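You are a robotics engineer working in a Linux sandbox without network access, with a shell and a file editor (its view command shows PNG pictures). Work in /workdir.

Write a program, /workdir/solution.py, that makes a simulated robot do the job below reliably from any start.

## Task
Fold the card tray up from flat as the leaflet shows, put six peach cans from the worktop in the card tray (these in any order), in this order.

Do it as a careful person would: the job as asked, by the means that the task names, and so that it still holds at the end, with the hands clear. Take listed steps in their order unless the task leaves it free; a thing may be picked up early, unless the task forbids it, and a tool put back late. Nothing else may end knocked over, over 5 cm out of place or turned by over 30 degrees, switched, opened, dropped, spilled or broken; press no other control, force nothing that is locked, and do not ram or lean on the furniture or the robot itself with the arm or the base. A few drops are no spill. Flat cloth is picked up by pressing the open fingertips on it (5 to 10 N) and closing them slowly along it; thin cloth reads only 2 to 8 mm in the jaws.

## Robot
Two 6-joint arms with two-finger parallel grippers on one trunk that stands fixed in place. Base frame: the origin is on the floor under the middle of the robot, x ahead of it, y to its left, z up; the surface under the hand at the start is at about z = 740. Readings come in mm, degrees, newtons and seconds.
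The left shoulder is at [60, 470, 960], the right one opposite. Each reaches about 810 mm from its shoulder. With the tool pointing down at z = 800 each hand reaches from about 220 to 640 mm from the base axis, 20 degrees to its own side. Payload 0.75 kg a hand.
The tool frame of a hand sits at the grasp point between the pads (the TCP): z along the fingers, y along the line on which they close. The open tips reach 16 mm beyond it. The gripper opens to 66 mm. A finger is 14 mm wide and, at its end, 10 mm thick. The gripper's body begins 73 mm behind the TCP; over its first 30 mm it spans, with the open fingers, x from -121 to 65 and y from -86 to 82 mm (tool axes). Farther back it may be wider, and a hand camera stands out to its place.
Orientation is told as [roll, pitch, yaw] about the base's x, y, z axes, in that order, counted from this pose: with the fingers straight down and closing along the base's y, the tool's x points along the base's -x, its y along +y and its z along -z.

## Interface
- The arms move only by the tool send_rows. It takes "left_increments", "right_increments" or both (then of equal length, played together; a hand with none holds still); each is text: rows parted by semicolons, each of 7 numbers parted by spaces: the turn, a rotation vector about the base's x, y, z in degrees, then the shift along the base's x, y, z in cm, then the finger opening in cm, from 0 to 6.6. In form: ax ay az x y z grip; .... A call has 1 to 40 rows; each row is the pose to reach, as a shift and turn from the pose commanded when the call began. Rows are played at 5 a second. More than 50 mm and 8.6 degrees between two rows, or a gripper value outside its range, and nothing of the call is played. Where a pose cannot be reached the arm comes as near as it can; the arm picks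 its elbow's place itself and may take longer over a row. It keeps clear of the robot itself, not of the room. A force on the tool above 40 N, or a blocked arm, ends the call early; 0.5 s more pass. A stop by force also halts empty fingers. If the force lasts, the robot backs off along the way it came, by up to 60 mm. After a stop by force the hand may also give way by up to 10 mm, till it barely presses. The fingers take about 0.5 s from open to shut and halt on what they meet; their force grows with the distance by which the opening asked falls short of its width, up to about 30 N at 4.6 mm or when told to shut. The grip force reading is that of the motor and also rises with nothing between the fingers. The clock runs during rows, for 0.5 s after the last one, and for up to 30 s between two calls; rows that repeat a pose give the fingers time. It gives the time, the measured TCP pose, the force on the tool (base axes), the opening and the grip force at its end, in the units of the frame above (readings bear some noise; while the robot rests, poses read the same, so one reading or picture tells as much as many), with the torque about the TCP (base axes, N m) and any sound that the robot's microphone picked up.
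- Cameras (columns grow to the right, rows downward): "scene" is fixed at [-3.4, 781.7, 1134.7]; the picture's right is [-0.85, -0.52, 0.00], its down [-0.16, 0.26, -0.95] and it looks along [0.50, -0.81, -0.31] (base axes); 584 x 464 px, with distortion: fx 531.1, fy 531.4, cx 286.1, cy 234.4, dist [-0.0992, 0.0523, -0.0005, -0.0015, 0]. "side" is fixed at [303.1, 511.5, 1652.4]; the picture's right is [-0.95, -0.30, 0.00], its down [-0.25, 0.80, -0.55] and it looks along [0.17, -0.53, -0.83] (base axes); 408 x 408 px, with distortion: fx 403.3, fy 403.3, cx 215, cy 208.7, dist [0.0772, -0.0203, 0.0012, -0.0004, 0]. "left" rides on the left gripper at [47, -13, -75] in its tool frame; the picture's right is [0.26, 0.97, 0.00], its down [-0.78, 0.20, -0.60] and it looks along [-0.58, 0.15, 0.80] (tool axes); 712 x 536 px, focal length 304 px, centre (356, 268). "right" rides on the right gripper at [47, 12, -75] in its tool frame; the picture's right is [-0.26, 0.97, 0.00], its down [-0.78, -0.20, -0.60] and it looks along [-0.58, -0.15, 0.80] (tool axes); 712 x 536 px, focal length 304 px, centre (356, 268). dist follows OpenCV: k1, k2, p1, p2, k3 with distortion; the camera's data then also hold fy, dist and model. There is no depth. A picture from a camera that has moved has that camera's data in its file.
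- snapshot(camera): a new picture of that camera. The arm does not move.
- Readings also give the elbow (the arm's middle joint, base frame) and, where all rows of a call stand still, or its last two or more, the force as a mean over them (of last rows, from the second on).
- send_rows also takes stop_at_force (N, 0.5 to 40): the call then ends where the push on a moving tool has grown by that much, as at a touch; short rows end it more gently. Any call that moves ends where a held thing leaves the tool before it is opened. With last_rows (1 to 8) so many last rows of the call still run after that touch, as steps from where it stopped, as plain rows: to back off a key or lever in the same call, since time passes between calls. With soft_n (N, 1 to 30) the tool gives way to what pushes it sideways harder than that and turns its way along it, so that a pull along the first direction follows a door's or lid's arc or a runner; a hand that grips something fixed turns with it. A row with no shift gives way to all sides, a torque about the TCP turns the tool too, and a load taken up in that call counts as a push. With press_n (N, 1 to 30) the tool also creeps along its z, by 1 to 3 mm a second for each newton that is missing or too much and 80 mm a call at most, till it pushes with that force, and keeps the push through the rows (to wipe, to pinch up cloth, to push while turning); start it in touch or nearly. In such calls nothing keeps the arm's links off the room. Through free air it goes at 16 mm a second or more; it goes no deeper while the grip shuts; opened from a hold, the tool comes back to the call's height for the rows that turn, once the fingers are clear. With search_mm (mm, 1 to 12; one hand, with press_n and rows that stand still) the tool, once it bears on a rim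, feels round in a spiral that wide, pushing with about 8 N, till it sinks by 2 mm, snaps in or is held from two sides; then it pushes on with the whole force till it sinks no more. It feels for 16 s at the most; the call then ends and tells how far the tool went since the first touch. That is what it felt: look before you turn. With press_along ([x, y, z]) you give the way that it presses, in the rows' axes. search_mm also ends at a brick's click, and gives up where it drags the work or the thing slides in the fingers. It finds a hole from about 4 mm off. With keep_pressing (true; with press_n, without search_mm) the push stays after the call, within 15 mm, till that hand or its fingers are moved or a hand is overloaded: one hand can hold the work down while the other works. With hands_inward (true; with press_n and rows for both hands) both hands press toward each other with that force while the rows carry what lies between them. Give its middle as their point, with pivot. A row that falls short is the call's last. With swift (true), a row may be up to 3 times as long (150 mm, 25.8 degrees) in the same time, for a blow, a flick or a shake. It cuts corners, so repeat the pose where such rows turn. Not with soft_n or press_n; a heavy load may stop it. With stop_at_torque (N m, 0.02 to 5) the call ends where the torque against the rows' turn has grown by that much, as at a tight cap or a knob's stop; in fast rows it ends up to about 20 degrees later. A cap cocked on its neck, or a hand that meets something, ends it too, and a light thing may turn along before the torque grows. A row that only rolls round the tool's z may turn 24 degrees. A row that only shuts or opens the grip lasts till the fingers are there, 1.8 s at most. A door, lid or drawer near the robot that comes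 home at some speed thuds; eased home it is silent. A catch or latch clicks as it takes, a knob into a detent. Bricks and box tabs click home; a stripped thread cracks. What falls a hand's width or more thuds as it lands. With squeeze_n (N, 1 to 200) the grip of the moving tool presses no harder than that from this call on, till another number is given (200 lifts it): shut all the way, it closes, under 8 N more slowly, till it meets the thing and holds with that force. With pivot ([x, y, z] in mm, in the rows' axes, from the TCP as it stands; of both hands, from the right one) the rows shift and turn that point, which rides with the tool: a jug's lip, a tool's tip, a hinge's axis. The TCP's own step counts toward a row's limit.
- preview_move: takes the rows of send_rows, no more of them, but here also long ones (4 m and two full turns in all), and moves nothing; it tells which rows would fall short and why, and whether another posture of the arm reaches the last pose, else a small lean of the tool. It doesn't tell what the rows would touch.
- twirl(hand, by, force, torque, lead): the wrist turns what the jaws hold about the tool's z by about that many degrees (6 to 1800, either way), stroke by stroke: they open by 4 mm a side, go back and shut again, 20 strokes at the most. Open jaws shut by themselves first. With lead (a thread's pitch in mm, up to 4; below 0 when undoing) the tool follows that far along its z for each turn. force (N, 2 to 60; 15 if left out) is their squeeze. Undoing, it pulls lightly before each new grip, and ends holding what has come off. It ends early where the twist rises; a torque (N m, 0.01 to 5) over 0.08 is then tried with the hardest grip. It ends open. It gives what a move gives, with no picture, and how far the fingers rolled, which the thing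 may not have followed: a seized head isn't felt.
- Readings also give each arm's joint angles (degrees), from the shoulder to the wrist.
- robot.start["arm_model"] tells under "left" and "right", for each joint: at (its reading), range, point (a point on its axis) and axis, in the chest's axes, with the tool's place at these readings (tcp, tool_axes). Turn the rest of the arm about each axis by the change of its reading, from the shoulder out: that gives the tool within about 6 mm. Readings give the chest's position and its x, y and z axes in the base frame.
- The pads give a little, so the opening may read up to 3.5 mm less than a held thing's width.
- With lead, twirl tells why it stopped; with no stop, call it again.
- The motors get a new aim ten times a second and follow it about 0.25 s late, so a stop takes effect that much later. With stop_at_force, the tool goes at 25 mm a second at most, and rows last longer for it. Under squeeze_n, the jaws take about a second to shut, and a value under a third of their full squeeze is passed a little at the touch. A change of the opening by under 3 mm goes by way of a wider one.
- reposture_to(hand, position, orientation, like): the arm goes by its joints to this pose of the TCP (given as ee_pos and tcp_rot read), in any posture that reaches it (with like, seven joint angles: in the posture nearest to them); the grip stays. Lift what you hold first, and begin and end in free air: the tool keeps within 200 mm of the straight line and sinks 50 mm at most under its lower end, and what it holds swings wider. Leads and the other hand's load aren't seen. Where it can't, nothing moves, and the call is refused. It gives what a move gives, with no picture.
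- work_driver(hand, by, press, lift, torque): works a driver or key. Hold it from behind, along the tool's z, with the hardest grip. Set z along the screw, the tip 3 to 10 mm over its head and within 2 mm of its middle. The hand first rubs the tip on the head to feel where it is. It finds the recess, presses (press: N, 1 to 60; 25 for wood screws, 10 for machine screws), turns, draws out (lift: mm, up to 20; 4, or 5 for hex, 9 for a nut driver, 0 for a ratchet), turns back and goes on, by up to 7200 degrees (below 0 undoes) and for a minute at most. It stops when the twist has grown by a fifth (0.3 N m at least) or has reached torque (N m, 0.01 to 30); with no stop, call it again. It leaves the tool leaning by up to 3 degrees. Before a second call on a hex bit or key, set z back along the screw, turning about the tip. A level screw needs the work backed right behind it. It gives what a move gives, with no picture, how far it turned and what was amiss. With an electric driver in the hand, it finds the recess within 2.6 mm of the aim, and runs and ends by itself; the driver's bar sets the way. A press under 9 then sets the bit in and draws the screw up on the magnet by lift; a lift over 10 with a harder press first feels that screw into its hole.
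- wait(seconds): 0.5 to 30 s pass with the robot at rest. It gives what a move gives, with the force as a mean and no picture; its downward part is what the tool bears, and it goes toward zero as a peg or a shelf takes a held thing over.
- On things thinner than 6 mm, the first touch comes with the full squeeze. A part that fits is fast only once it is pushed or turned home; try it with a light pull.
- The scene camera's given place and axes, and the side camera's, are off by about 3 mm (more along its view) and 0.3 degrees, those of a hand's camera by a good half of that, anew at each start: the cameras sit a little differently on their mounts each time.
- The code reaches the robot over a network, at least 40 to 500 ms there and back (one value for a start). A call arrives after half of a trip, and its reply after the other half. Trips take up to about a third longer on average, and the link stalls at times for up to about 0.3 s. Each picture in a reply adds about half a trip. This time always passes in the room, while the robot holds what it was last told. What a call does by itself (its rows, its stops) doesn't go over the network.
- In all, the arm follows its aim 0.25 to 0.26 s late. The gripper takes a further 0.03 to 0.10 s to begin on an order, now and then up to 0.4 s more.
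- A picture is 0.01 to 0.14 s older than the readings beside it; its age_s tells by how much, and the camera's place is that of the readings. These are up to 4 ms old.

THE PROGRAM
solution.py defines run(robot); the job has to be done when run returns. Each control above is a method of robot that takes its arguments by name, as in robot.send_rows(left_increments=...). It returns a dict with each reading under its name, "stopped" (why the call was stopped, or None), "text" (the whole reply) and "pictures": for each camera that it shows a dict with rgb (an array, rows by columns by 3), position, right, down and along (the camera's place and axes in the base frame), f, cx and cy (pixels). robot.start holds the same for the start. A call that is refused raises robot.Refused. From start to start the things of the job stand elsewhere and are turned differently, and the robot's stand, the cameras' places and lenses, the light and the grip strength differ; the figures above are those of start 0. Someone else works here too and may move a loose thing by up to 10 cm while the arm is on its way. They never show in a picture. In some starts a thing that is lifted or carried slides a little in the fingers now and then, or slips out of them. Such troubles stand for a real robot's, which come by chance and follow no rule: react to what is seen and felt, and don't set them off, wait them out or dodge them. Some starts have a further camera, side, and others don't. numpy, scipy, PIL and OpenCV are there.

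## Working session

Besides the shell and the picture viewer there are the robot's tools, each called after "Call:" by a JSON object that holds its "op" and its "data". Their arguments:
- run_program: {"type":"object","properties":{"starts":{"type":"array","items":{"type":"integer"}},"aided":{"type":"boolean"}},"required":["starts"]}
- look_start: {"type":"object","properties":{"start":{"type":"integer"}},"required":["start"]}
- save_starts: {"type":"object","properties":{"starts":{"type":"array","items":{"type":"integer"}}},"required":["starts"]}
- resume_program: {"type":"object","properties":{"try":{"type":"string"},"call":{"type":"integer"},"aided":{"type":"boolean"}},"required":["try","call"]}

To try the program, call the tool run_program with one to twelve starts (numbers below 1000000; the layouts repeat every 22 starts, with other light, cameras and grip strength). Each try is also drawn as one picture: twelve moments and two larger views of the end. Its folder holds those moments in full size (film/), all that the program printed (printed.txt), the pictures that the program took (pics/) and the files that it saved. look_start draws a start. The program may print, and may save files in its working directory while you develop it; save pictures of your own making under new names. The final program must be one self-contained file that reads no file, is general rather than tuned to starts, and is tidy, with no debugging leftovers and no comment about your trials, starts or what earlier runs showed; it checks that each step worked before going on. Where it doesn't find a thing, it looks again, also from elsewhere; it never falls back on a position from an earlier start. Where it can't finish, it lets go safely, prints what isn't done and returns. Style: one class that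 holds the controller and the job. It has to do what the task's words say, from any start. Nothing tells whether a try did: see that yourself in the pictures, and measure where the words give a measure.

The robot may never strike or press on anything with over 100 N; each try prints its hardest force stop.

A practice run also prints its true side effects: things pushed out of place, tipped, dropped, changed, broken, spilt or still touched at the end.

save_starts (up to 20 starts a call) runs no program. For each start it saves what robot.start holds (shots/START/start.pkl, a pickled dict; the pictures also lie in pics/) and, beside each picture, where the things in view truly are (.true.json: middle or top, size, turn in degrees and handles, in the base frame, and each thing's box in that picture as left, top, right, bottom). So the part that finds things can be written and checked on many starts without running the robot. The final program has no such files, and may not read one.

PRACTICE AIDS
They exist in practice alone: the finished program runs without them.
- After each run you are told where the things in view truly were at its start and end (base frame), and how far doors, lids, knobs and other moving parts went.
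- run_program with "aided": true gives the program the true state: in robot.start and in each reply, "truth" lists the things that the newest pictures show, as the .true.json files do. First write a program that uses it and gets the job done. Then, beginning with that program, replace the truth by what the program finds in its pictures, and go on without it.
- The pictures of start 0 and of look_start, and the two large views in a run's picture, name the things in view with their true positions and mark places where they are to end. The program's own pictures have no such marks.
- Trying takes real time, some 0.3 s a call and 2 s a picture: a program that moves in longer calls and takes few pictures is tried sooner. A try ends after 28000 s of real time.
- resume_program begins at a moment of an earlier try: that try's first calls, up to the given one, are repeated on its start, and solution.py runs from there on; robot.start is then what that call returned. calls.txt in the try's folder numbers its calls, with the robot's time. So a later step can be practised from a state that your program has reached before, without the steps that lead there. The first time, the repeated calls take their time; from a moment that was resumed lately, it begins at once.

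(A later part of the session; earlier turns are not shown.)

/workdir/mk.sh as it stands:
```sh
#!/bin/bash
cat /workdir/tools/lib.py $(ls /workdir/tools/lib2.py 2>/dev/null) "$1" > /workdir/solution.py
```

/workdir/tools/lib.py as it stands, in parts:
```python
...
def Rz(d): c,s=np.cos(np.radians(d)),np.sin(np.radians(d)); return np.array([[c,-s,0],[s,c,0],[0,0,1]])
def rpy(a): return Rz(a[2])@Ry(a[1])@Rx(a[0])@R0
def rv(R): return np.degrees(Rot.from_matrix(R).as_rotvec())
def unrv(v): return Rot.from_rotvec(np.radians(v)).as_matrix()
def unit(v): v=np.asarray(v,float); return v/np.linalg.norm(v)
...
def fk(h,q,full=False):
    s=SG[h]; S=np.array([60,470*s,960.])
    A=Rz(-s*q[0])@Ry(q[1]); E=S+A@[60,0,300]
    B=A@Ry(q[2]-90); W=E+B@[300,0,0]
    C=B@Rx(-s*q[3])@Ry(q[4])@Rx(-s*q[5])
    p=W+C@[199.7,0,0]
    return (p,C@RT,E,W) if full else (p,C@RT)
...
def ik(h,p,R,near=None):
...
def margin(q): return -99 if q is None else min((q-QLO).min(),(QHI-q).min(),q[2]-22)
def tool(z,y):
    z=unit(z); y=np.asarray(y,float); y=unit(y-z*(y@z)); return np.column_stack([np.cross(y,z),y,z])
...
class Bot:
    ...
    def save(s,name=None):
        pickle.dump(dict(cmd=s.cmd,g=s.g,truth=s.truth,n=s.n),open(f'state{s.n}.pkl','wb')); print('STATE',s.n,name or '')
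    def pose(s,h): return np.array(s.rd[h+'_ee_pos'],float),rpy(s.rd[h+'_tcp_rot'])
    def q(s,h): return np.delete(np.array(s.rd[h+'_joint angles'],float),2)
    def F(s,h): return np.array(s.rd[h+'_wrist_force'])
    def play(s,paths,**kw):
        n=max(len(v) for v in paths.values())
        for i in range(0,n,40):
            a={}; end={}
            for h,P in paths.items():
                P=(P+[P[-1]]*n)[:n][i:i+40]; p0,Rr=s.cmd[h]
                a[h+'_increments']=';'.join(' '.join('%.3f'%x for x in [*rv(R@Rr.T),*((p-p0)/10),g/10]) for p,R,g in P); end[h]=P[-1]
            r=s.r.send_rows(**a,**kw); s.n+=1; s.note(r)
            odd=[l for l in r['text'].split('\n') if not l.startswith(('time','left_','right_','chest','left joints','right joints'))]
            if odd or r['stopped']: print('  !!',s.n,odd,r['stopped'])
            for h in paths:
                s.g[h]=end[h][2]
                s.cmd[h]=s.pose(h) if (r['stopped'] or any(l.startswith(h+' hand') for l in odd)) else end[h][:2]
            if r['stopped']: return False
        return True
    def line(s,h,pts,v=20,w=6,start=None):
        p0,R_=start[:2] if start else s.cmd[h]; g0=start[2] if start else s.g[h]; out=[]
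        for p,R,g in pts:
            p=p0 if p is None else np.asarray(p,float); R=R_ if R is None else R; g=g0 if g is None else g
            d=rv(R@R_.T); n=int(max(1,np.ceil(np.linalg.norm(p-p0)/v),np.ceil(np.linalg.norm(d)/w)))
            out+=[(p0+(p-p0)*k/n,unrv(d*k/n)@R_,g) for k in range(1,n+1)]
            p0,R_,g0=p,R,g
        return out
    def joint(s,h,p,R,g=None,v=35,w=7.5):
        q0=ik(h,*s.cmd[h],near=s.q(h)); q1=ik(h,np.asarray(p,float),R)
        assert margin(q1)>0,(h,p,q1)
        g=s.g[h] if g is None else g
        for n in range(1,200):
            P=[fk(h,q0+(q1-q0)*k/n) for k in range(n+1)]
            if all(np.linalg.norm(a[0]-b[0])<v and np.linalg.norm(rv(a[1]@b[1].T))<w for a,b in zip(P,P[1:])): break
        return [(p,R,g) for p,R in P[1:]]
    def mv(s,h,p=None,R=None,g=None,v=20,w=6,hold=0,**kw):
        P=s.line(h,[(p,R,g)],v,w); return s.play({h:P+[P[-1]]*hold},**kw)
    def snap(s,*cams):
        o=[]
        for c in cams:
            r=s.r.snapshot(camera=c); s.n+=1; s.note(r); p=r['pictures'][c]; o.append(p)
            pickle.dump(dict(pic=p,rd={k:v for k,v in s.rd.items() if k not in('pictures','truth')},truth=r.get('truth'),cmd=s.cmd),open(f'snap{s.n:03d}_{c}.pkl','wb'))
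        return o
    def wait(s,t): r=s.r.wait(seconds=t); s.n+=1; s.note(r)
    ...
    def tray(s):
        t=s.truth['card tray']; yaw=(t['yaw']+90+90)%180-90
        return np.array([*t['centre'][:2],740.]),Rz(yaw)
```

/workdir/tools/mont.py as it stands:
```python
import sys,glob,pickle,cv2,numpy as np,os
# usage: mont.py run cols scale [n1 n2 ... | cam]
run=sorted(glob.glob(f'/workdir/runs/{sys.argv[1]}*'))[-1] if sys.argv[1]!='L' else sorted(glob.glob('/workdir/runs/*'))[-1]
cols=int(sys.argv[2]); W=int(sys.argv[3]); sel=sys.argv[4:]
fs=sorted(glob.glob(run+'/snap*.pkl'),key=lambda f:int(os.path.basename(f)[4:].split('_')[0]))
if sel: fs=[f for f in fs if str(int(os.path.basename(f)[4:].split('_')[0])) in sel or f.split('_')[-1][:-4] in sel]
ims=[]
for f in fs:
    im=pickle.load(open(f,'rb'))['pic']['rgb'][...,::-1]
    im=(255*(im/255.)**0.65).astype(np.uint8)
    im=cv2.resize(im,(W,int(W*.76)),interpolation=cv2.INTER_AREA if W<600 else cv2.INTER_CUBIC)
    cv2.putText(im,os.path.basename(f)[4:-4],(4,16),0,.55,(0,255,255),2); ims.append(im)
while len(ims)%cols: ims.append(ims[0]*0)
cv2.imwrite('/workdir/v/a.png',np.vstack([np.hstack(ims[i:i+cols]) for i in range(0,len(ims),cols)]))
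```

Call:
{"op": "run_program", "data": {"starts": [9], "aided": true}}

```text
start 9: the program ran to its end; ended at 24 s after 28 calls; force stops 1, the hardest at 40 N; side effects: can tray is still touched; picture: runs/005_start9/film.png
truly, at the start (base frame, mm): card tray middle [405.0, -49.0, 741.0], turned -80.0 degrees; peach can middle [563.0, 243.0, 785.0], turned -9.0 degrees; card tray inside top [409.0, -48.0, 743.0], turned -80.0 degrees; peach can middle [401.0, -318.0, 785.0], turned -46.0 degrees; peach can middle [326.0, 300.0, 785.0], turned -140.0 degrees; peach can middle [573.0, -323.0, 785.0], turned -133.0 degrees; peach can middle [415.0, 282.0, 785.0], turned -85.0 degrees; peach can middle [303.0, -346.0, 785.0], turned -117.0 degrees; card tray right front ear middle [330.0, -209.0, 741.0], turned to 0.0 degrees (shut 90.0, open 0.0); card tray right outer wall middle [430.0, -187.0, 741.0], turned to 0.0 degrees (shut 90.0, open 0.0); card tray right wall top middle [435.0, -216.0, 741.0], turned to 0.0 degrees (shut 90.0, open 0.0); card tray right inner wall middle [440.0, -245.0, 741.0], turned to 0.0 degrees (shut 90.0, open 0.0); card tray front wall middle [304.0, -67.0, 741.0], turned to 0.0 degrees (shut 90.0, open 0.0); card tray right back ear middle [531.0, -173.0, 741.0], turned to 0.0 degrees (shut 90.0, open 0.0); card tray left wall top middle [375.0, 118.0, 741.0], turned to 0.0 degrees (shut 90.0, open 0.0); card tray left inner wall middle [370.0, 147.0, 741.0], turned to 0.0 degrees (shut 90.0, open 0.0)
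truly, at the end (base frame, mm): card tray middle [396.0, -54.0, 741.0], turned -74.0 degrees; peach can middle [563.0, 243.0, 785.0], turned -9.0 degrees; card tray inside top [400.0, -53.0, 743.0], turned -74.0 degrees; peach can middle [401.0, -318.0, 785.0], turned -46.0 degrees; peach can middle [326.0, 300.0, 785.0], turned -140.0 degrees; peach can middle [573.0, -323.0, 785.0], turned -133.0 degrees; peach can middle [415.0, 282.0, 785.0], turned -85.0 degrees; peach can middle [303.0, -346.0, 785.0], turned -117.0 degrees; card tray right outer wall middle [435.0, -188.0, 742.0], turned to 0.2 degrees (shut 90.0, open 0.0); card tray left back ear middle [454.0, 113.0, 742.0], turned to 0.2 degrees (shut 90.0, open 0.0); card tray back wall middle [495.0, -25.0, 742.0], turned to 0.2 degrees (shut 90.0, open 0.0); card tray right wall top middle [443.0, -217.0, 742.0], turned to -0.0 degrees (shut 90.0, open 0.0); card tray left outer wall middle [357.0, 81.0, 742.0], turned to 0.2 degrees (shut 90.0, open 0.0); card tray right back ear middle [534.0, -164.0, 742.0], turned to 0.3 degrees (shut 90.0, open 0.0); card tray right inner wall middle [451.0, -245.0, 742.0], turned to -0.0 degrees (shut 90.0, open 0.0); card tray right front ear middle [338.0, -221.0, 742.0], turned to 0.2 degrees (shut 90.0, open 0.0)
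truly, parts that move: card tray right front ear turns from 90 (shut) to 0 (open) degrees: 0 at the start, 0 to 0.2 on the way, 0.2 at the end; card tray right outer wall turns from 90 (shut) to 0 (open) degrees: 0 at the start, 0 to 0.5 on the way, 0.2 at the end; card tray right wall top turns from 90 (shut) to 0 (open) degrees: 0 at the start, 0 to 0 on the way, -0 at the end; card tray right inner wall turns from 90 (shut) to 0 (open) degrees: 0 at the start, 0 to 0 on the way, -0 at the end; card tray front wall turns from 90 (shut) to 0 (open) degrees: 0 at the start, 0 to 0 on the way, 0 at the end; card tray right back ear turns from 90 (shut) to 0 (open) degrees: 0 at the start, 0 to 0.3 on the way, 0.3 at the end; card tray left wall top turns from 90 (shut) to 0 (open) degrees: 0 at the start, 0 to 0 on the way, 0 at the end; card tray left inner wall turns from 90 (shut) to 0 (open) degrees: 0 at the start, 0 to 0 on the way, 0 at the end
5  0.8  0.1] F [-7.  -6.5 18.1] g 0.0
11 t=13.0 dz10 left p [501.8  48.3 765.9] cmd-p [ 3.9 -1.6 -4.6] dR [ 0.5 -1.3  0.7] F [-0.3 -0.4  1.7] g 65.9
12 t=13.8 dz5 left p [502.   48.2 764.1] cmd-p [ 3.7 -1.5 -7.8] dR [ 0.6 -1.4  0.6] F [-6.9  6.3  9. ] g 65.9
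13 t=14.6 dz0 left p [502.4  48.  763.9] cmd-p [  3.3  -1.3 -12.6] dR [ 0.8 -1.3  0.7] F [-10.  11.  15.] g 65.9
14 t=15.4 dz-5 left p [503.7  47.7 763.9] cmd-p [  2.   -1.  -17.6] dR [ 1.2 -1.2  0.6] F [-11.6  12.5  20.1] g 65.9
16  tray [408.0, -46.0, 741.0] -80.0 0 BW=0 FW=0 LBE=0 LIW=0 LOW=0 LWT=0 RBE=0 RFE=0 RIW=-0 ROW=0 RWT=-0
STATE 16 
  !! 17 ['stops so far: 1, the hardest at 40 N', 'stopped in row 2 (left hand): the force on the tool passed its limit at 40 N (the readings are from after the stop); the commanded pose is now the measured one'] stopped in row 2 (left hand): the force on the tool passed its limit at 40 N (the readings are from after the stop); the commanded pose is now the measured one
17 t=16.6 x140 left p [504.7  47.7 764.5] cmd-p [0. 0. 0.] dR [0. 0. 0.] F [-2.7  3.1  4.1] g 65.9
  !! 18 ['stops so far: 1, the hardest at 40 N'] None
18 t=18.4 x130 left p [503.8  48.9 764.8] cmd-p [-17.8  -5.7 -18.5] dR [ 1.1  1.7 -1.5] F [ 6.2  3.5 12.7] g 65.3
  !! 19 ['stops so far: 1, the hardest at 40 N'] None
19 t=19.6 x120 left p [502.2  49.6 765.4] cmd-p [-26.1  -8.1 -19.1] dR [ 1.6  2.3 -2.6] F [13.2  0.3  9.4] g 63.8
  !! 20 ['stops so far: 1, the hardest at 40 N'] None
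20 t=20.6 x110 left p [490.5  47.  765.5] cmd-p [-24.2  -7.3 -19.2] dR [ 1.4  2.1 -2.3] F [10.8  1.3  9.8] g 64.1
22  tray [405.0, -49.0, 741.0] -78.0 0 BW=0 FW=0 LBE=0 LIW=0 LOW=0 LWT=0 RBE=0 RFE=0 RIW=-0 ROW=0 RWT=-0
STATE 22 
  !! 23 ['stops so far: 1, the hardest at 40 N'] None
23 t=21.9 z5 left p [482.6  44.2 765.2] cmd-p [-16.3  -4.5  -8.9] dR [ 0.8  1.4 -1.5] F [8.9 0.  5.8] g 64.9
24  tray [402.0, -52.0, 741.0] -76.0 0 BW=0 FW=0 LBE=0 LIW=0 LOW=0 LWT=0 RBE=0 RFE=0 RIW=-0 ROW=0 RWT=-0
  !! 25 ['stops so far: 1, the hardest at 40 N'] None
25 t=23.1 z15 left p [474.   43.1 765.2] cmd-p [-7.7 -3.4  1.1] dR [ 0.2  0.6 -0.9] F [ 8.4 -3.   1.1] g 65.3
26  tray [398.0, -54.0, 741.0] -75.0 0 BW=0 FW=0 LBE=0 LIW=0 LOW=0 LWT=0 RBE=0 RFE=0 RIW=-0 ROW=0 RWT=-0
  !! 27 ['stops so far: 1, the hardest at 40 N'] None
27 t=24.2 z25 left p [468.   43.5 765.1] cmd-p [-1.7 -3.8 11.2] dR [-0.8 -0.3 -0.2] F [ 5.9 -4.  -3.4] g 65.7
28  tray [396.0, -54.0, 741.0] -74.0 0 BW=0 FW=0 LBE=0 LIW=0 LOW=0 LWT=0 RBE=0 RFE=0 RIW=-0 ROW=0 RWT=-0
```

```bash
cd /workdir; python3 tools/mont.py L 3 560
```

```text
(no output)
```

View /workdir/v/a.png

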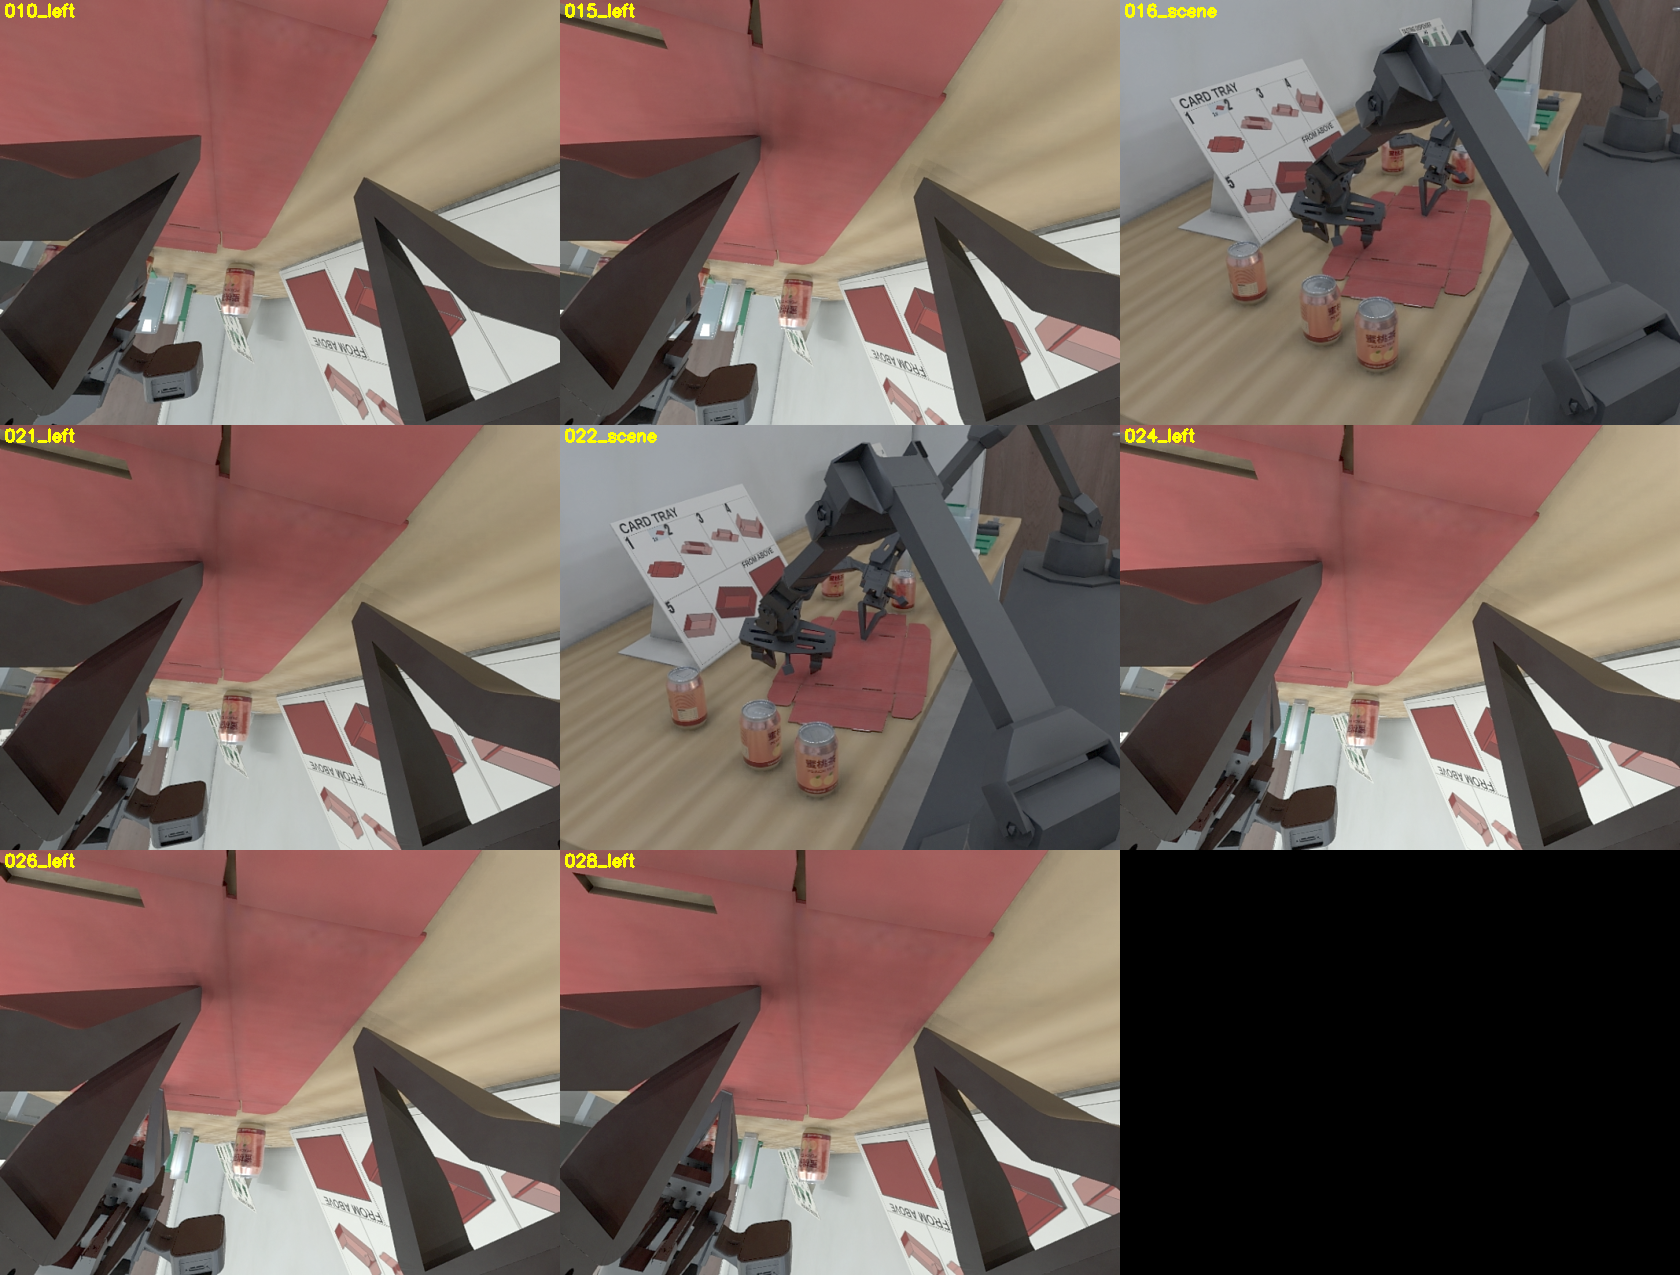

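```bash
cd /workdir; cat > exp/e3.py <<'E'
def run(robot):
    b=Bot(robot); o,T=b.tray(); rng=np.random.default_rng(1)
    P=lambda x,y,z: o+T@[x,y,z]
    park={'left':([300,300,960],rpy([0,0,-30])),'right':([300,-300,960],rpy([0,0,30]))}
    b.play({h:b.joint(h,*park[h],66) for h in SG}); b.snap('scene','side')
    for h,s in SG.items():
        n=0
        while n<22:
            p=P(rng.uniform(-130,110),s*rng.uniform(-20,170),rng.uniform(45,150))
            z=np.array([rng.uniform(-.3,.6),-s*rng.uniform(-.1,.8),-1]); a=np.radians(-s*rng.uniform(-40,130))
            R=tool(z,[-np.sin(a),np.cos(a),0])
            if margin(ik(h,p,R))<8 or ik(h,p,R)[4]<15 or margin(ik(h,p+[0,0,60],R))<3: continue
            body=p+np.array([[65,0,-75],[-121,0,-100],[0,86,-75],[0,-86,-75]])@R.T
            if body[:,2].min()<790 or any(abs(q[1])>200 and q[2]<850 or q[0]>590 for q in body): continue
            n+=1
            up=b.line(h,[(b.cmd[h][0]+[0,0,0 if n==1 else 60],None,None)],v=40); b.play({h:up})
            J=b.joint(h,p+[0,0,60],R); J+=b.line(h,[(p,R,None)],v=30,start=J[-1])
            if n%2: J+=b.line(h,[(p-[0,0,15],R,None),(p,R,None)],start=J[-1])
            b.play({h:J+[J[-1]]}); b.snap(h)
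        b.mv(h,b.cmd[h][0]+[0,0,60]); b.play({h:b.joint(h,*park[h],66)})
E
./mk.sh exp/e3.py; sed -i "s/'chest','left joints'/'chest','stops so','left joints'/" tools/lib.py; ./mk.sh exp/e3.py
```

```text
(no output)
```

Call:
{"op": "run_program", "data": {"starts": [9,14], "aided": true}}

```text
start 9: the program ran to its end; ended at 213 s after 139 calls; force stops 0; side effects: none; picture: runs/006_start9/film.png
truly, at the start (base frame, mm): card tray middle [405.0, -49.0, 741.0], turned -80.0 degrees; peach can middle [563.0, 243.0, 785.0], turned -9.0 degrees; card tray inside top [409.0, -48.0, 743.0], turned -80.0 degrees; peach can middle [401.0, -318.0, 785.0], turned -46.0 degrees; peach can middle [326.0, 300.0, 785.0], turned -140.0 degrees; peach can middle [573.0, -323.0, 785.0], turned -133.0 degrees; peach can middle [415.0, 282.0, 785.0], turned -85.0 degrees; peach can middle [303.0, -346.0, 785.0], turned -117.0 degrees; card tray right front ear middle [330.0, -209.0, 741.0], turned to 0.0 degrees (shut 90.0, open 0.0); card tray right outer wall middle [430.0, -187.0, 741.0], turned to 0.0 degrees (shut 90.0, open 0.0); card tray right wall top middle [435.0, -216.0, 741.0], turned to 0.0 degrees (shut 90.0, open 0.0); card tray right inner wall middle [440.0, -245.0, 741.0], turned to 0.0 degrees (shut 90.0, open 0.0); card tray front wall middle [304.0, -67.0, 741.0], turned to 0.0 degrees (shut 90.0, open 0.0); card tray right back ear middle [531.0, -173.0, 741.0], turned to 0.0 degrees (shut 90.0, open 0.0); card tray left wall top middle [375.0, 118.0, 741.0], turned to 0.0 degrees (shut 90.0, open 0.0); card tray left inner wall middle [370.0, 147.0, 741.0], turned to 0.0 degrees (shut 90.0, open 0.0)
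truly, at the end (base frame, mm): card tray middle [405.0, -49.0, 741.0], turned -80.0 degrees; peach can middle [563.0, 243.0, 785.0], turned -9.0 degrees; card tray inside top [409.0, -48.0, 743.0], turned -80.0 degrees; peach can middle [401.0, -318.0, 785.0], turned -46.0 degrees; peach can middle [326.0, 300.0, 785.0], turned -140.0 degrees; peach can middle [573.0, -323.0, 785.0], turned -133.0 degrees; peach can middle [415.0, 282.0, 785.0], turned -85.0 degrees; peach can middle [303.0, -346.0, 785.0], turned -117.0 degrees; card tray right front ear middle [330.0, -209.0, 741.0], turned to 0.0 degrees (shut 90.0, open 0.0); card tray right inner wall middle [440.0, -245.0, 741.0], turned to 0.0 degrees (shut 90.0, open 0.0); card tray right wall top middle [435.0, -216.0, 741.0], turned to 0.0 degrees (shut 90.0, open 0.0); card tray right outer wall middle [430.0, -187.0, 741.0], turned to 0.0 degrees (shut 90.0, open 0.0); card tray left inner wall middle [370.0, 147.0, 741.0], turned to 0.0 degrees (shut 90.0, open 0.0); card tray left wall top middle [375.0, 118.0, 741.0], turned to 0.0 degrees (shut 90.0, open 0.0); card tray left outer wall middle [380.0, 89.0, 741.0], turned to 0.0 degrees (shut 90.0, open 0.0); card tray front wall middle [304.0, -67.0, 741.0], turned to 0.0 degrees (shut 90.0, open 0.0)
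truly, parts that move: card tray right front ear turns from 90 (shut) to 0 (open) degrees: 0 at the start, 0 to 0 on the way, 0 at the end; card tray right outer wall turns from 90 (shut) to 0 (open) degrees: 0 at the start, 0 to 0 on the way, 0 at the end; card tray right wall top turns from 90 (shut) to 0 (open) degrees: 0 at the start, 0 to 0 on the way, 0 at the end; card tray right inner wall turns from 90 (shut) to 0 (open) degrees: 0 at the start, 0 to 0 on the way, 0 at the end; card tray front wall turns from 90 (shut) to 0 (open) degrees: 0 at the start, 0 to 0 on the way, 0 at the end; card tray right back ear turns from 90 (shut) to 0 (open) degrees: 0 at the start, 0 to 0 on the way, 0 at the end; card tray left wall top turns from 90 (shut) to 0 (open) degrees: 0 at the start, 0 to 0 on the way, 0 at the end; card tray left inner wall turns from 90 (shut) to 0 (open) degrees: 0 at the start, 0 to 0 on the way, 0 at the end

start 14: the program ran to its end; ended at 199 s after 139 calls; force stops 0; side effects: none; picture: runs/006_start14/film.png
truly, at the start (base frame, mm): card tray middle [407.0, 50.0, 741.0], turned 86.0 degrees; peach can middle [609.0, 233.0, 785.0], turned -50.0 degrees; card tray inside top [403.0, 50.0, 743.0], turned 86.0 degrees; peach can middle [502.0, -295.0, 785.0], turned -132.0 degrees; peach can middle [319.0, -343.0, 785.0], turned -137.0 degrees; peach can middle [303.0, 275.0, 785.0], turned -138.0 degrees; peach can middle [403.0, 326.0, 785.0], turned -110.0 degrees; peach can middle [407.0, -306.0, 785.0], turned -93.0 degrees; card tray left back ear middle [297.0, -88.0, 741.0], turned to 0.0 degrees (shut 90.0, open 0.0); card tray left wall top middle [397.0, -120.0, 741.0], turned to 0.0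 degrees (shut 90.0, open 0.0); card tray left inner wall middle [395.0, -149.0, 741.0], turned to 0.0 degrees (shut 90.0, open 0.0); card tray left outer wall middle [398.0, -90.0, 741.0], turned to 0.0 degrees (shut 90.0, open 0.0); card tray back wall middle [304.0, 56.0, 741.0], turned to 0.0 degrees (shut 90.0, open 0.0); card tray right back ear middle [315.0, 200.0, 741.0], turned to 0.0 degrees (shut 90.0, open 0.0); card tray right outer wall middle [416.0, 189.0, 741.0], turned to 0.0 degrees (shut 90.0, open 0.0); card tray left front ear middle [500.0, -101.0, 741.0], turned to 0.0 degrees (shut 90.0, open 0.0)
truly, at the end (base frame, mm): card tray middle [407.0, 50.0, 741.0], turned 86.0 degrees; peach can middle [609.0, 233.0, 785.0], turned -50.0 degrees; card tray inside top [403.0, 50.0, 743.0], turned 86.0 degrees; peach can middle [502.0, -295.0, 785.0], turned -132.0 degrees; peach can middle [319.0, -343.0, 785.0], turned -137.0 degrees; peach can middle [303.0, 275.0, 785.0], turned -138.0 degrees; peach can middle [403.0, 326.0, 785.0], turned -110.0 degrees; peach can middle [407.0, -306.0, 785.0], turned -93.0 degrees; card tray right back ear middle [315.0, 200.0, 741.0], turned to 0.0 degrees (shut 90.0, open 0.0); card tray right inner wall middle [420.0, 249.0, 741.0], turned to 0.0 degrees (shut 90.0, open 0.0); card tray right wall top middle [418.0, 219.0, 741.0], turned to 0.0 degrees (shut 90.0, open 0.0); card tray right outer wall middle [416.0, 189.0, 741.0], turned to 0.0 degrees (shut 90.0, open 0.0); card tray left inner wall middle [395.0, -149.0, 741.0], turned to 0.0 degrees (shut 90.0, open 0.0); card tray left wall top middle [397.0, -120.0, 741.0], turned to 0.0 degrees (shut 90.0, open 0.0); card tray left back ear middle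 [297.0, -88.0, 741.0], turned to 0.0 degrees (shut 90.0, open 0.0); card tray left outer wall middle [398.0, -90.0, 741.0], turned to 0.0 degrees (shut 90.0, open 0.0)
truly, parts that move: card tray left back ear turns from 90 (shut) to 0 (open) degrees: 0 at the start, 0 to 0 on the way, 0 at the end; card tray left wall top turns from 90 (shut) to 0 (open) degrees: 0 at the start, 0 to 0 on the way, 0 at the end; card tray left inner wall turns from 90 (shut) to 0 (open) degrees: 0 at the start, 0 to 0 on the way, 0 at the end; card tray left outer wall turns from 90 (shut) to 0 (open) degrees: 0 at the start, 0 to 0 on the way, 0 at the end; card tray back wall turns from 90 (shut) to 0 (open) degrees: 0 at the start, 0 to 0 on the way, 0 at the end; card tray right back ear turns from 90 (shut) to 0 (open) degrees: 0 at the start, 0 to 0 on the way, 0 at the end; card tray right outer wall turns from 90 (shut) to 0 (open) degrees: 0 at the start, 0 to 0 on the way, 0 at the end; card tray left front ear turns from 90 (shut) to 0 (open) degrees: 0 at the start, 0 to 0 on the way, 0 at the end
```

```bash
cd /workdir; cat > tools/shape.py <<'E'
import sys,glob; sys.path.insert(0,'tools')
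from lib import *
from scipy.ndimage import map_coordinates
def redness(rgb):
    f=cv2.GaussianBlur(rgb.astype(np.float32),(0,0),0.7)
    return (f[...,0]-f[...,1])/(f[...,0]+f[...,1]+20), f.max(-1)
# quadrant segments (a,b), outward normal to the right of a->b
SEG=[[(129.5,0),(129.5,110)],[(127.5,111),(125,157)],[(125,157),(113,181.5)],[(113,181.5),(83,181.5)],[(79.5,178),(79.5,168)],
 [(74,168),(71,225)],[(71,225),(56,225)],[(24,225),(0,225)]]
def samples(SEG,step=4):
    P=[];N=[];I=[]
    for i,(a,b) in enumerate(SEG):
        a=np.array(a,float);b=np.array(b,float);L=np.linalg.norm(b-a);d=(b-a)/L;n=np.array([d[1],-d[0]])
        k=max(2,int(L/step))
        for t in (2+(L-4)*(np.arange(k)+.5)/k)/L:
            for sx in(1,-1):
                for sy in(1,-1):
                    P.append([*((a+(b-a)*t)*[sx,sy]),3]);N.append([*(n*[sx,sy]),0]);I.append((i,t))
    return np.array(P),np.array(N),np.array(I)
def fit(pic,o,T,P,N):
    red,val=redness(pic['rgb']); H,W=red.shape
    C=np.column_stack([pic['right'],pic['down'],pic['along']]); c=pic['position']
    C=T.T@C; c=T.T@(c-o); C0,c0=C.copy(),c.copy()
    def pr(X,C,c): 
        d=(X-c)@C; return d[:,:2]/np.maximum(d[:,2:],1)*pic['f']+[pic['cx']-.5,pic['cy']-.5],d[:,2]
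    for rad in [45,35,25,15,10,6,4,3,3]:
        u,z=pr(P,C,c); tg=pr(P+np.cross([0,0,1],N),C,c)[0]-u; nn=pr(P+N,C,c)[0]-u
        n=np.column_stack([tg[:,1],-tg[:,0]]); n/=np.linalg.norm(n,axis=1)[:,None]+1e-9; k=(n*nn).sum(1); n*=np.sign(k)[:,None]; k=abs(k)
        t=np.arange(-rad-4,rad+4.01,.5); X=u[:,None]+n[:,None]*t[None,:,None]
        r=map_coordinates(red,[X[...,1],X[...,0]],order=1,cval=np.nan); v=map_coordinates(val,[X[...,1],X[...,0]],order=1,cval=0)
        g=r[:,6:-10]-r[:,10:-6]; ok=(r[:,2:-14]>.3)&(r[:,16:]<.22)&(v[:,16:]>45)
        g=np.where(ok&np.isfinite(g),g,0); j=g.argmax(1); ii=np.arange(len(P)); good=(g[ii,j]>.06)&(z>30)&(j>0)&(j<g.shape[1]-1)
        j=np.clip(j,1,g.shape[1]-2); a,b_,c_=g[ii,j-1],g[ii,j],g[ii,j+1]
        e=t[8:-8][j]+.5*np.clip((a-c_)/(2*(a-2*b_+c_)-1e-9),-1,1)
        if good.sum()<15: return None
        tgt=u+n*e[:,None]
        for it in range(3):
            u,_=pr(P,C,c); res=((tgt-u)*n).sum(1)
            J=np.column_stack([((pr(P,C,c+d)[0]-u)*n).sum(1) for d in np.eye(3)*.01]+[((pr(P,unrv(d)@C,c)[0]-u)*n).sum(1) for d in np.eye(3)*.01])*100
            sg=max(.5,rad/4); w=good/(1+(res/sg)**2)/sg**2
            pri=np.diag([1/8.**2]*3+[1/3.**2]*3); x0=np.r_[c0-c,rv(C0@C.T)]
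            A=J.T@(J*w[:,None])+pri; dx=np.linalg.solve(A,J.T@(w*res)+pri@x0)
            c=c+dx[:3]; C=unrv(dx[3:])@C
    return dict(c=c,C=C,res=res,good=good&(abs(res)<3),k=k,sd=np.sqrt(np.diag(np.linalg.inv(A))),J=J)
def truepose(truth):
    t={x['name']:x for x in truth}; c=t['card tray']; return np.array([*c['centre'][:2],740.]),Rz((c['yaw']+180)%180-90)
if __name__=='__main__':
    D=[pickle.load(open(f,'rb')) for f in sorted(glob.glob('runs/006*/snap*t.pkl'))]
    SEG=np.array(SEG,float)
    for it in range(4):
        P,N,I=samples(SEG); F=[fit(d['pic'],*truepose(d['truth']),P,N) for d in D]
        # joint solve with poses eliminated
        ns=len(SEG); B=np.zeros((len(P),2*ns)); B[np.arange(len(P)),2*I[:,0].astype(int)]=1-I[:,1]; B[np.arange(len(P)),2*I[:,0].astype(int)+1]=I[:,1]
        A=np.eye(2*ns)*.5; A[0,0]=1e6; y=np.zeros(2*ns)
        for f in F:
            if f is None: continue
            g=f['good']; w=1/(1+f['res'][g]**2); Bs=B[g]*f['k'][g,None]*np.sqrt(w)[:,None]; J=f['J'][g]*np.sqrt(w)[:,None]; r=f['res'][g]*np.sqrt(w)
            Q=np.eye(g.sum())-J@np.linalg.solve(J.T@J+np.eye(6)*.02,J.T); A+=Bs.T@Q@Bs; y+=Bs.T@Q@r
        x=np.linalg.solve(A,y).reshape(ns,2)
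        for i,(a,b) in enumerate(SEG.copy()):
            d=unit(b-a); n=np.array([d[1],-d[0]]); SEG[i]+=x[i][:,None]*n
        print(np.median([np.median(abs(f['res'][f['good']])) for f in F if f]))
    print(SEG.reshape(-1,4))
    s=4; X,Y=np.meshgrid(np.arange(0,140,1/s),np.arange(0,240,1/s),indexing='ij'); acc=0;ws=1e-9
    for d,f in zip(D,F):
        if f is None or f['sd'][:3].max()>.6: continue
        red,val=redness(d['pic']['rgb']); m=cv2.erode((cv2.morphologyEx((val<50).astype(np.uint8),cv2.MORPH_OPEN,np.ones((9,9)))==0).astype(np.float32),np.ones((15,15)))
        for sx in(1,-1):
            for sy in(1,-1):
                q=(np.stack([X*sx,Y*sy,X*0+3],-1)-f['c']); z=q@f['C']; uv=(z[...,:2]/np.maximum(z[...,2:],1)*d['pic']['f']+[355.5,267.5]).astype(np.float32)
                w=cv2.remap(m,uv[...,0],uv[...,1],1)*(abs(q[...,2])/np.linalg.norm(q,axis=-1))**6/np.maximum(z[...,2],50)**2
                acc=acc+w[...,None]*cv2.remap(d['pic']['rgb'],uv[...,0],uv[...,1],1); ws=ws+w
    im=acc/ws[...,None]; np.save('v/avg.npy',im)
    pr=im[20:300,:,0].mean(0); print([i/s for i in range(8,len(pr)-8) if pr[i]==pr[i-8:i+8].min() and pr[i]<(pr[i-8]+pr[i+8])/2-2])
    pr=im[:,20:380,0].mean(1); print([i/s for i in range(8,len(pr)-8) if pr[i]==pr[i-8:i+8].min() and pr[i]<(pr[i-8]+pr[i+8])/2-2])
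    pr=im[340:480,:,0].mean(0); print([i/s for i in range(8,len(pr)-8) if pr[i]==pr[i-8:i+8].min() and pr[i]<(pr[i-8]+pr[i+8])/2-2])
    im=np.clip(im*1.5,0,255).astype(np.uint8)[...,::-1].copy()
    for x in range(0,140,10):
        for y in range(0,240,10): cv2.circle(im,(y*s,x*s),2 if x%50==0 and y%50==0 else 0,(255,0,0),-1)
    cv2.imwrite('v/a.png',im)
    pickle.dump([(d['rd'],{k:v for k,v in d['pic'].items() if k!='rgb'},truepose(d['truth']),f and {k:f[k] for k in('c','C','sd')},d['cmd']) for d,f in zip(D,F)],open('v/fits.pkl','wb'))
E
time python3 tools/shape.py
```

```text
0.14519724440996365
0.08472045097932493
0.07863711562800388
0.0790345882410555
[[129.5  -0.  129.5 110. ]
 [127.4 111.  124.4 157. ]
 [124.7 156.9 112.3 181.2]
 [113.  182.4  83.  182.6]
 [ 79.5 178.   79.6 168. ]
 [ 74.1 168.   70.9 225. ]
 [ 71.  224.4  56.  224.5]
 [ 24.  224.4   0.  224.4]]
[105.25, 113.5, 166.5, 173.25, 225.0, 227.25]
[76.75, 130.25]
[109.5, 182.5, 190.25, 198.0]
real	0m44.575s
user	0m41.358s
sys	0m2.144s
```

View /workdir/v/a.png

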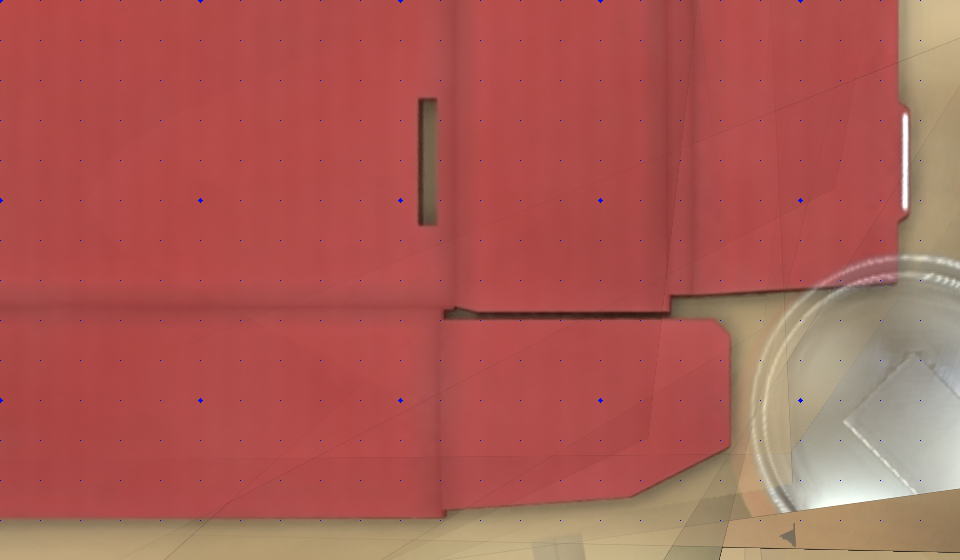

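```bash
cd /workdir; cat > tools/err.py <<'E'
import sys; sys.path.insert(0,'tools')
from lib import *
from scipy.optimize import least_squares
D=pickle.load(open('v/fits.pkl','rb'))
def jac(h,q):
    p,R=fk(h,q); J=[]
    for d in np.eye(6)*.01:
        p2,R2=fk(h,q+d); J.append(np.r_[p2-p,rv(R2@R.T)]*100)
    return np.array(J).T
for blk in range(4):
    h=['left','right'][blk%2]; rows=[]
    for rd,pic,(o,T),f,cmd in D[blk*22:blk*22+22]:
        if not f or f['sd'][:3].max()>1: continue
        p=np.array(rd[h+'_ee_pos']); R=rpy(rd[h+'_tcp_rot']); q=np.delete(rd[h+'_joint angles'],2)
        Cn=np.column_stack([pic['right'],pic['down'],pic['along']]); cl=R.T@(pic['position']-p); Cl=R.T@Cn
        Rt=T@f['C']@Cl.T; pt=o+T@f['c']-Rt@cl
        dq=ik(h,pt,Rt,q)-ik(h,p,R,q); lag=ik(h,*cmd[h],q)-ik(h,p,R,q)
        rows.append((q,dq,pt-p,rv(Rt@R.T),lag,jac(h,q),p,R))
        if blk in(0,): print(q,'dp',pt-p,'dr',rv(Rt@R.T),'dq',dq,'lag',lag)
    print(h,cl,rv(Cl))
    a=np.array([r[1] for r in rows]); print(h,len(rows),'dq mean',a.mean(0),'sd',a.std(0),'dp',np.mean([r[2] for r in rows],0),np.std([r[2] for r in rows],0),'dr',np.mean([r[3] for r in rows],0),np.std([r[3] for r in rows],0))
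    # offsets + base shift + tool shift
    def sk(v): return np.array([[0,-v[2],v[1]],[v[2],0,-v[0]],[-v[1],v[0],0]])
    W=np.array([1,1,1,3,3,3.])
    for name in ['off','off+tool','off+tool+grav','off+tool+grav+lag']:
        A=[];y=[]
        for q,dq,dp,dr,lag,J,p,R in rows:
            c=[J,np.vstack([np.eye(3)[:,:2],np.zeros((3,2))]),np.r_[np.radians(np.cross([0,0,1],p-o)),0,0,1][:,None]]
            if 'tool' in name: c+=[np.block([[R,0*R],[0*R,R*.2]])]
            if 'grav' in name: c+=[J*(J[2]/5)[None,:]]
            if 'lag' in name: c+=[J*np.tanh(lag*10)[None,:]]
            A.append(np.hstack(c)*W[:,None]); y.append(np.r_[dp,dr]*W)
        A=np.vstack(A); y=np.concatenate(y); x=np.linalg.solve(A.T@A+np.eye(A.shape[1])*.3,A.T@y)
        np.set_printoptions(precision=2); print('  ',name,((y-A@x).reshape(-1,6)/W).std(0), x if 'grav' in name else ''); np.set_printoptions(precision=1)
E
python3 tools/err.py
```

```text
[ 44.2  22.1 107.8  -3.7  44.2  18.2] dp [-2.1 -2.1  0.1] dr [-1.6  0.2  1.1] dq [-0.1 -0.4  0.8  1.6 -1.3  0. ] lag [ 0.7  1.3 -0.4 -1.3 -0.2  1.7]
[ 53.7   8.7 124.1 -25.2  34.9 -23.5] dp [-1.8 -0.6  0.5] dr [-1.8  0.6  0.9] dq [-0.4 -0.6  0.7  1.6 -1.4 -0.2] lag [ 1.1  0.3  0.1 -3.8 -1.1  4.6]
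[ 34.2  31.3  89.9  16.3  54.8 -94.4] dp [ 0.6 -0.4  0.2] dr [-1.4  0.1  1.1] dq [-0.5 -0.3  0.8  1.7 -1.1 -0.6] lag [ 0.3 -1.   0.9 -0.6 -2.3  0.7]
[ 30.    6.1 125.9  36.8  39.  -24.6] dp [ 0.2 -0.5  1.4] dr [-1.1  0.   1.2] dq [-0.3 -0.4  0.7  2.  -0.6 -0.7] lag [ 0.5  1.3 -0.2 -0.8 -1.2  0.7]
left [ 47.1 -12.4 -75.5] [-31.1 -24.1  72.5]
left 4 dq mean [-0.3 -0.4  0.7  1.7 -1.1 -0.4] sd [0.1 0.1 0.1 0.1 0.3 0.3] dp [-0.8 -0.9  0.6] [1.2 0.7 0.5] dr [-1.5  0.2  1.1] [0.2 0.2 0.1]
   off [0.84 0.75 0.74 0.13 0.09 0.12] 
   off+tool [0.27 0.42 0.52 0.09 0.12 0.12] 
   off+tool+grav [0.22 0.39 0.34 0.07 0.13 0.09] [-0.1  -0.68 -0.04  1.31 -0.69  0.29 -0.73  0.91 -0.1   1.51 -0.32  0.25  0.43 -0.56 -0.05  0.   -0.36 -0.15 -0.45  1.04  0.  ]
   off+tool+grav+lag [0.13 0.29 0.15 0.02 0.08 0.1 ] [-0.16 -0.04 -0.11  0.73 -0.65  0.05 -0.46  0.62 -0.2   0.77 -1.56  0.53  0.45 -0.47 -0.01  0.    0.12 -0.42 -0.46  0.49  0.   -0.11 -0.19 -0.2  -0.73  0.12  0.05]
right [ 46.1  13.1 -75.5] [-25.7 -33.5 100.8]
right 10 dq mean [ 0.4 -0.7  0.5  0.8 -1.1  0.2] sd [0.1 0.1 0.2 0.3 0.3 0.4] dp [-4.6  4.6  4.4] [1.8 0.9 1. ] dr [ 1.5  0.2 -0.1] [0.1 0.3 0.3]
   off [0.43 0.64 0.45 0.08 0.07 0.07] 
   off+tool [0.27 0.46 0.34 0.08 0.06 0.07] 
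   off+tool+grav [0.26 0.46 0.32 0.09 0.06 0.07] [ 0.37 -0.48  0.45  0.87 -1.08 -0.31 -1.08 -1.48 -0.51 -0.96  0.99 -0.17 -0.51  0.44 -0.06  0.    0.04  0.11  0.09  0.15  0.  ]
   off+tool+grav+lag [0.24 0.43 0.32 0.1  0.06 0.07] [ 0.5  -0.49  0.25  0.92 -1.11 -0.34 -1.02 -1.35 -0.53 -1.02  0.85 -0.1  -0.46  0.42 -0.06  0.    0.05  0.12  0.11  0.15  0.    0.14 -0.   -0.24 -0.05  0.04 -0.01]
left [ 47.2 -12.6 -76.1] [-31.2 -24.   72.5]
left 9 dq mean [-0.1  1.2 -1.2 -0.8  1.2 -1.7] sd [0.3 0.1 0.4 0.4 0.3 0.6] dp [ 2.8  1.8 -5.2] [2.  1.2 0.8] dr [ 1.6 -0.3 -1.9] [0.3 0.3 0.2]
   off [1.25 0.66 0.59 0.05 0.1  0.04] 
   off+tool [0.38 0.3  0.45 0.07 0.1  0.04] 
   off+tool+grav [0.34 0.31 0.4  0.07 0.12 0.02] [-0.09  0.41 -0.26 -0.91  1.15 -1.05  1.12 -1.58 -0.55 -1.7  -0.11  2.79 -0.4  -0.49  0.21  0.    0.1  -0.22  0.34 -0.01  0.  ]
   off+tool+grav+lag [0.38 0.31 0.32 0.08 0.13 0.03] [ 0.01  0.33  0.18 -0.45  1.12 -1.03  0.92 -1.3  -0.56 -1.7   0.07  2.35 -0.46 -0.49  0.21  0.    0.03  0.29  0.41 -0.16  0.   -0.09  0.08  0.03  0.46 -0.04  0.  ]
right [ 45.8  12.  -75.4] [-25.6 -33.4 100.9]
right 11 dq mean [-1.4  0.  -0.   2.2  1.2  2.6] sd [0.2 0.3 0.6 0.4 0.5 0.5] dp [ 2.4 -7.  -0.2] [1.9 2.9 1.8] dr [ 0.6  2.4 -5. ] [0.6 0.7 0.5]
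   off [0.78 0.44 0.51 0.07 0.09 0.06] 
   off+tool [0.33 0.28 0.35 0.13 0.06 0.03] 
   off+tool+grav [0.32 0.25 0.35 0.11 0.07 0.03] [-1.07 -0.01  0.21  1.92  1.29  3.38  0.66  0.55  0.5   0.25 -1.16  0.12 -0.56  0.25  0.68  0.    0.06  0.13 -0.24  0.2   0.  ]
   off+tool+grav+lag [0.26 0.29 0.32 0.1  0.07 0.04] [-1.08  0.01  0.2   1.95  1.28  3.34  0.66  0.55  0.48  0.31 -1.18  0.14 -0.51  0.48  0.67  0.    0.08  0.1  -0.28  0.19  0.   -0.03 -0.    0.02 -0.1   0.03 -0.09]
```

```bash
cd /workdir; cat > exp/e4.py <<'E'
def run(robot):
    b=Bot(robot); rng=np.random.default_rng(2); L=[]
    def step(Q,n=1):
        P={}
        for h in SG:
            q0=ik(h,*b.cmd[h],near=b.q(h)); P[h]=[(*fk(h,q0+(Q[h]-q0)*k/n),66) for k in range(1,n+1)]
        b.play(P); log('mv')
    def log(t): L.append((t,b.rd['time'],{h:(ik(h,*b.cmd[h],near=b.q(h)),b.q(h),b.pose(h),b.F(h),b.rd[h+'_moment']) for h in SG}))
    for base in ([38,30,85,20,45,-30],[25,5,110,-30,60,70]):
        base=np.array(base,float)
        b.play({h:b.joint(h,*fk(h,base)) for h in SG}); log('mv'); b.wait(1); log('w')
        for j in range(6):
            amp=[.5,.5,.5,1.5,1,1.5][j]
            for k in [1,2,3,4,5,6,5,4,3,2,1,0,-1,-2,-3,-4,-2,0]:
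                q=base.copy(); q[j]+=k*amp; step({h:q for h in SG})
            b.wait(2); log('w')
        for k in range(25):
            step({h:base+rng.normal(size=6)*[2,2,2,4,3,4]*.8 for h in SG},n=4+k%3*2)
            if k%3==0: b.wait(1); log('w')
    pickle.dump(L,open('id.pkl','wb'))
E
./mk.sh exp/e4.py
```

```text
(no output)
```

Call:
{"op": "run_program", "data": {"starts": [14]}}

```text
start 14: the program ran to its end; ended at 322 s after 300 calls; force stops 0; side effects: none; picture: runs/007_start14/film.png
truly, at the start (base frame, mm): card tray middle [407.0, 50.0, 741.0], turned 86.0 degrees; peach can middle [609.0, 233.0, 785.0], turned -50.0 degrees; card tray inside top [403.0, 50.0, 743.0], turned 86.0 degrees; peach can middle [502.0, -295.0, 785.0], turned -132.0 degrees; peach can middle [319.0, -343.0, 785.0], turned -137.0 degrees; peach can middle [303.0, 275.0, 785.0], turned -138.0 degrees; peach can middle [403.0, 326.0, 785.0], turned -110.0 degrees; peach can middle [407.0, -306.0, 785.0], turned -93.0 degrees; card tray left back ear middle [297.0, -88.0, 741.0], turned to 0.0 degrees (shut 90.0, open 0.0); card tray left wall top middle [397.0, -120.0, 741.0], turned to 0.0 degrees (shut 90.0, open 0.0); card tray left inner wall middle [395.0, -149.0, 741.0], turned to 0.0 degrees (shut 90.0, open 0.0); card tray left outer wall middle [398.0, -90.0, 741.0], turned to 0.0 degrees (shut 90.0, open 0.0); card tray back wall middle [304.0, 56.0, 741.0], turned to 0.0 degrees (shut 90.0, open 0.0); card tray right back ear middle [315.0, 200.0, 741.0], turned to 0.0 degrees (shut 90.0, open 0.0); card tray right outer wall middle [416.0, 189.0, 741.0], turned to 0.0 degrees (shut 90.0, open 0.0); card tray left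 front ear middle [500.0, -101.0, 741.0], turned to 0.0 degrees (shut 90.0, open 0.0)
truly, at the end (base frame, mm): card tray middle [407.0, 50.0, 741.0], turned 86.0 degrees; peach can middle [609.0, 233.0, 785.0], turned -50.0 degrees; card tray inside top [403.0, 50.0, 743.0], turned 86.0 degrees; peach can middle [502.0, -295.0, 785.0], turned -132.0 degrees; peach can middle [319.0, -343.0, 785.0], turned -137.0 degrees; peach can middle [303.0, 275.0, 785.0], turned -138.0 degrees; peach can middle [403.0, 326.0, 785.0], turned -110.0 degrees; peach can middle [407.0, -306.0, 785.0], turned -93.0 degrees; card tray right inner wall middle [420.0, 249.0, 741.0], turned to 0.0 degrees (shut 90.0, open 0.0); ice tube middle [473.0, -570.0, 799.0], turned -75.0 degrees; card tray right wall top middle [418.0, 219.0, 741.0], turned to 0.0 degrees (shut 90.0, open 0.0); card tray right outer wall middle [416.0, 189.0, 741.0], turned to 0.0 degrees (shut 90.0, open 0.0); card tray right front ear middle [518.0, 187.0, 741.0], turned to 0.0 degrees (shut 90.0, open 0.0); tank lid middle [353.0, -574.0, 760.0], turned -90.0 degrees; card tray right back ear middle [315.0, 200.0, 741.0], turned to 0.0 degrees (shut 90.0, open 0.0); card tray left inner wall middle [395.0, -149.0, 741.0], turned to 0.0 degrees (shut 90.0, open 0.0)
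truly, parts that move: card tray left back ear turns from 90 (shut) to 0 (open) degrees: 0 at the start, 0 to 0 on the way, 0 at the end; card tray left wall top turns from 90 (shut) to 0 (open) degrees: 0 at the start, 0 to 0 on the way, 0 at the end; card tray left inner wall turns from 90 (shut) to 0 (open) degrees: 0 at the start, 0 to 0 on the way, 0 at the end; card tray left outer wall turns from 90 (shut) to 0 (open) degrees: 0 at the start, 0 to 0 on the way, 0 at the end; card tray back wall turns from 90 (shut) to 0 (open) degrees: 0 at the start, 0 to 0 on the way, 0 at the end; card tray right back ear turns from 90 (shut) to 0 (open) degrees: 0 at the start, 0 to 0 on the way, 0 at the end; card tray right outer wall turns from 90 (shut) to 0 (open) degrees: 0 at the start, 0 to 0 on the way, 0 at the end; card tray left front ear turns from 90 (shut) to 0 (open) degrees: 0 at the start, 0 to 0 on the way, 0 at the end
```

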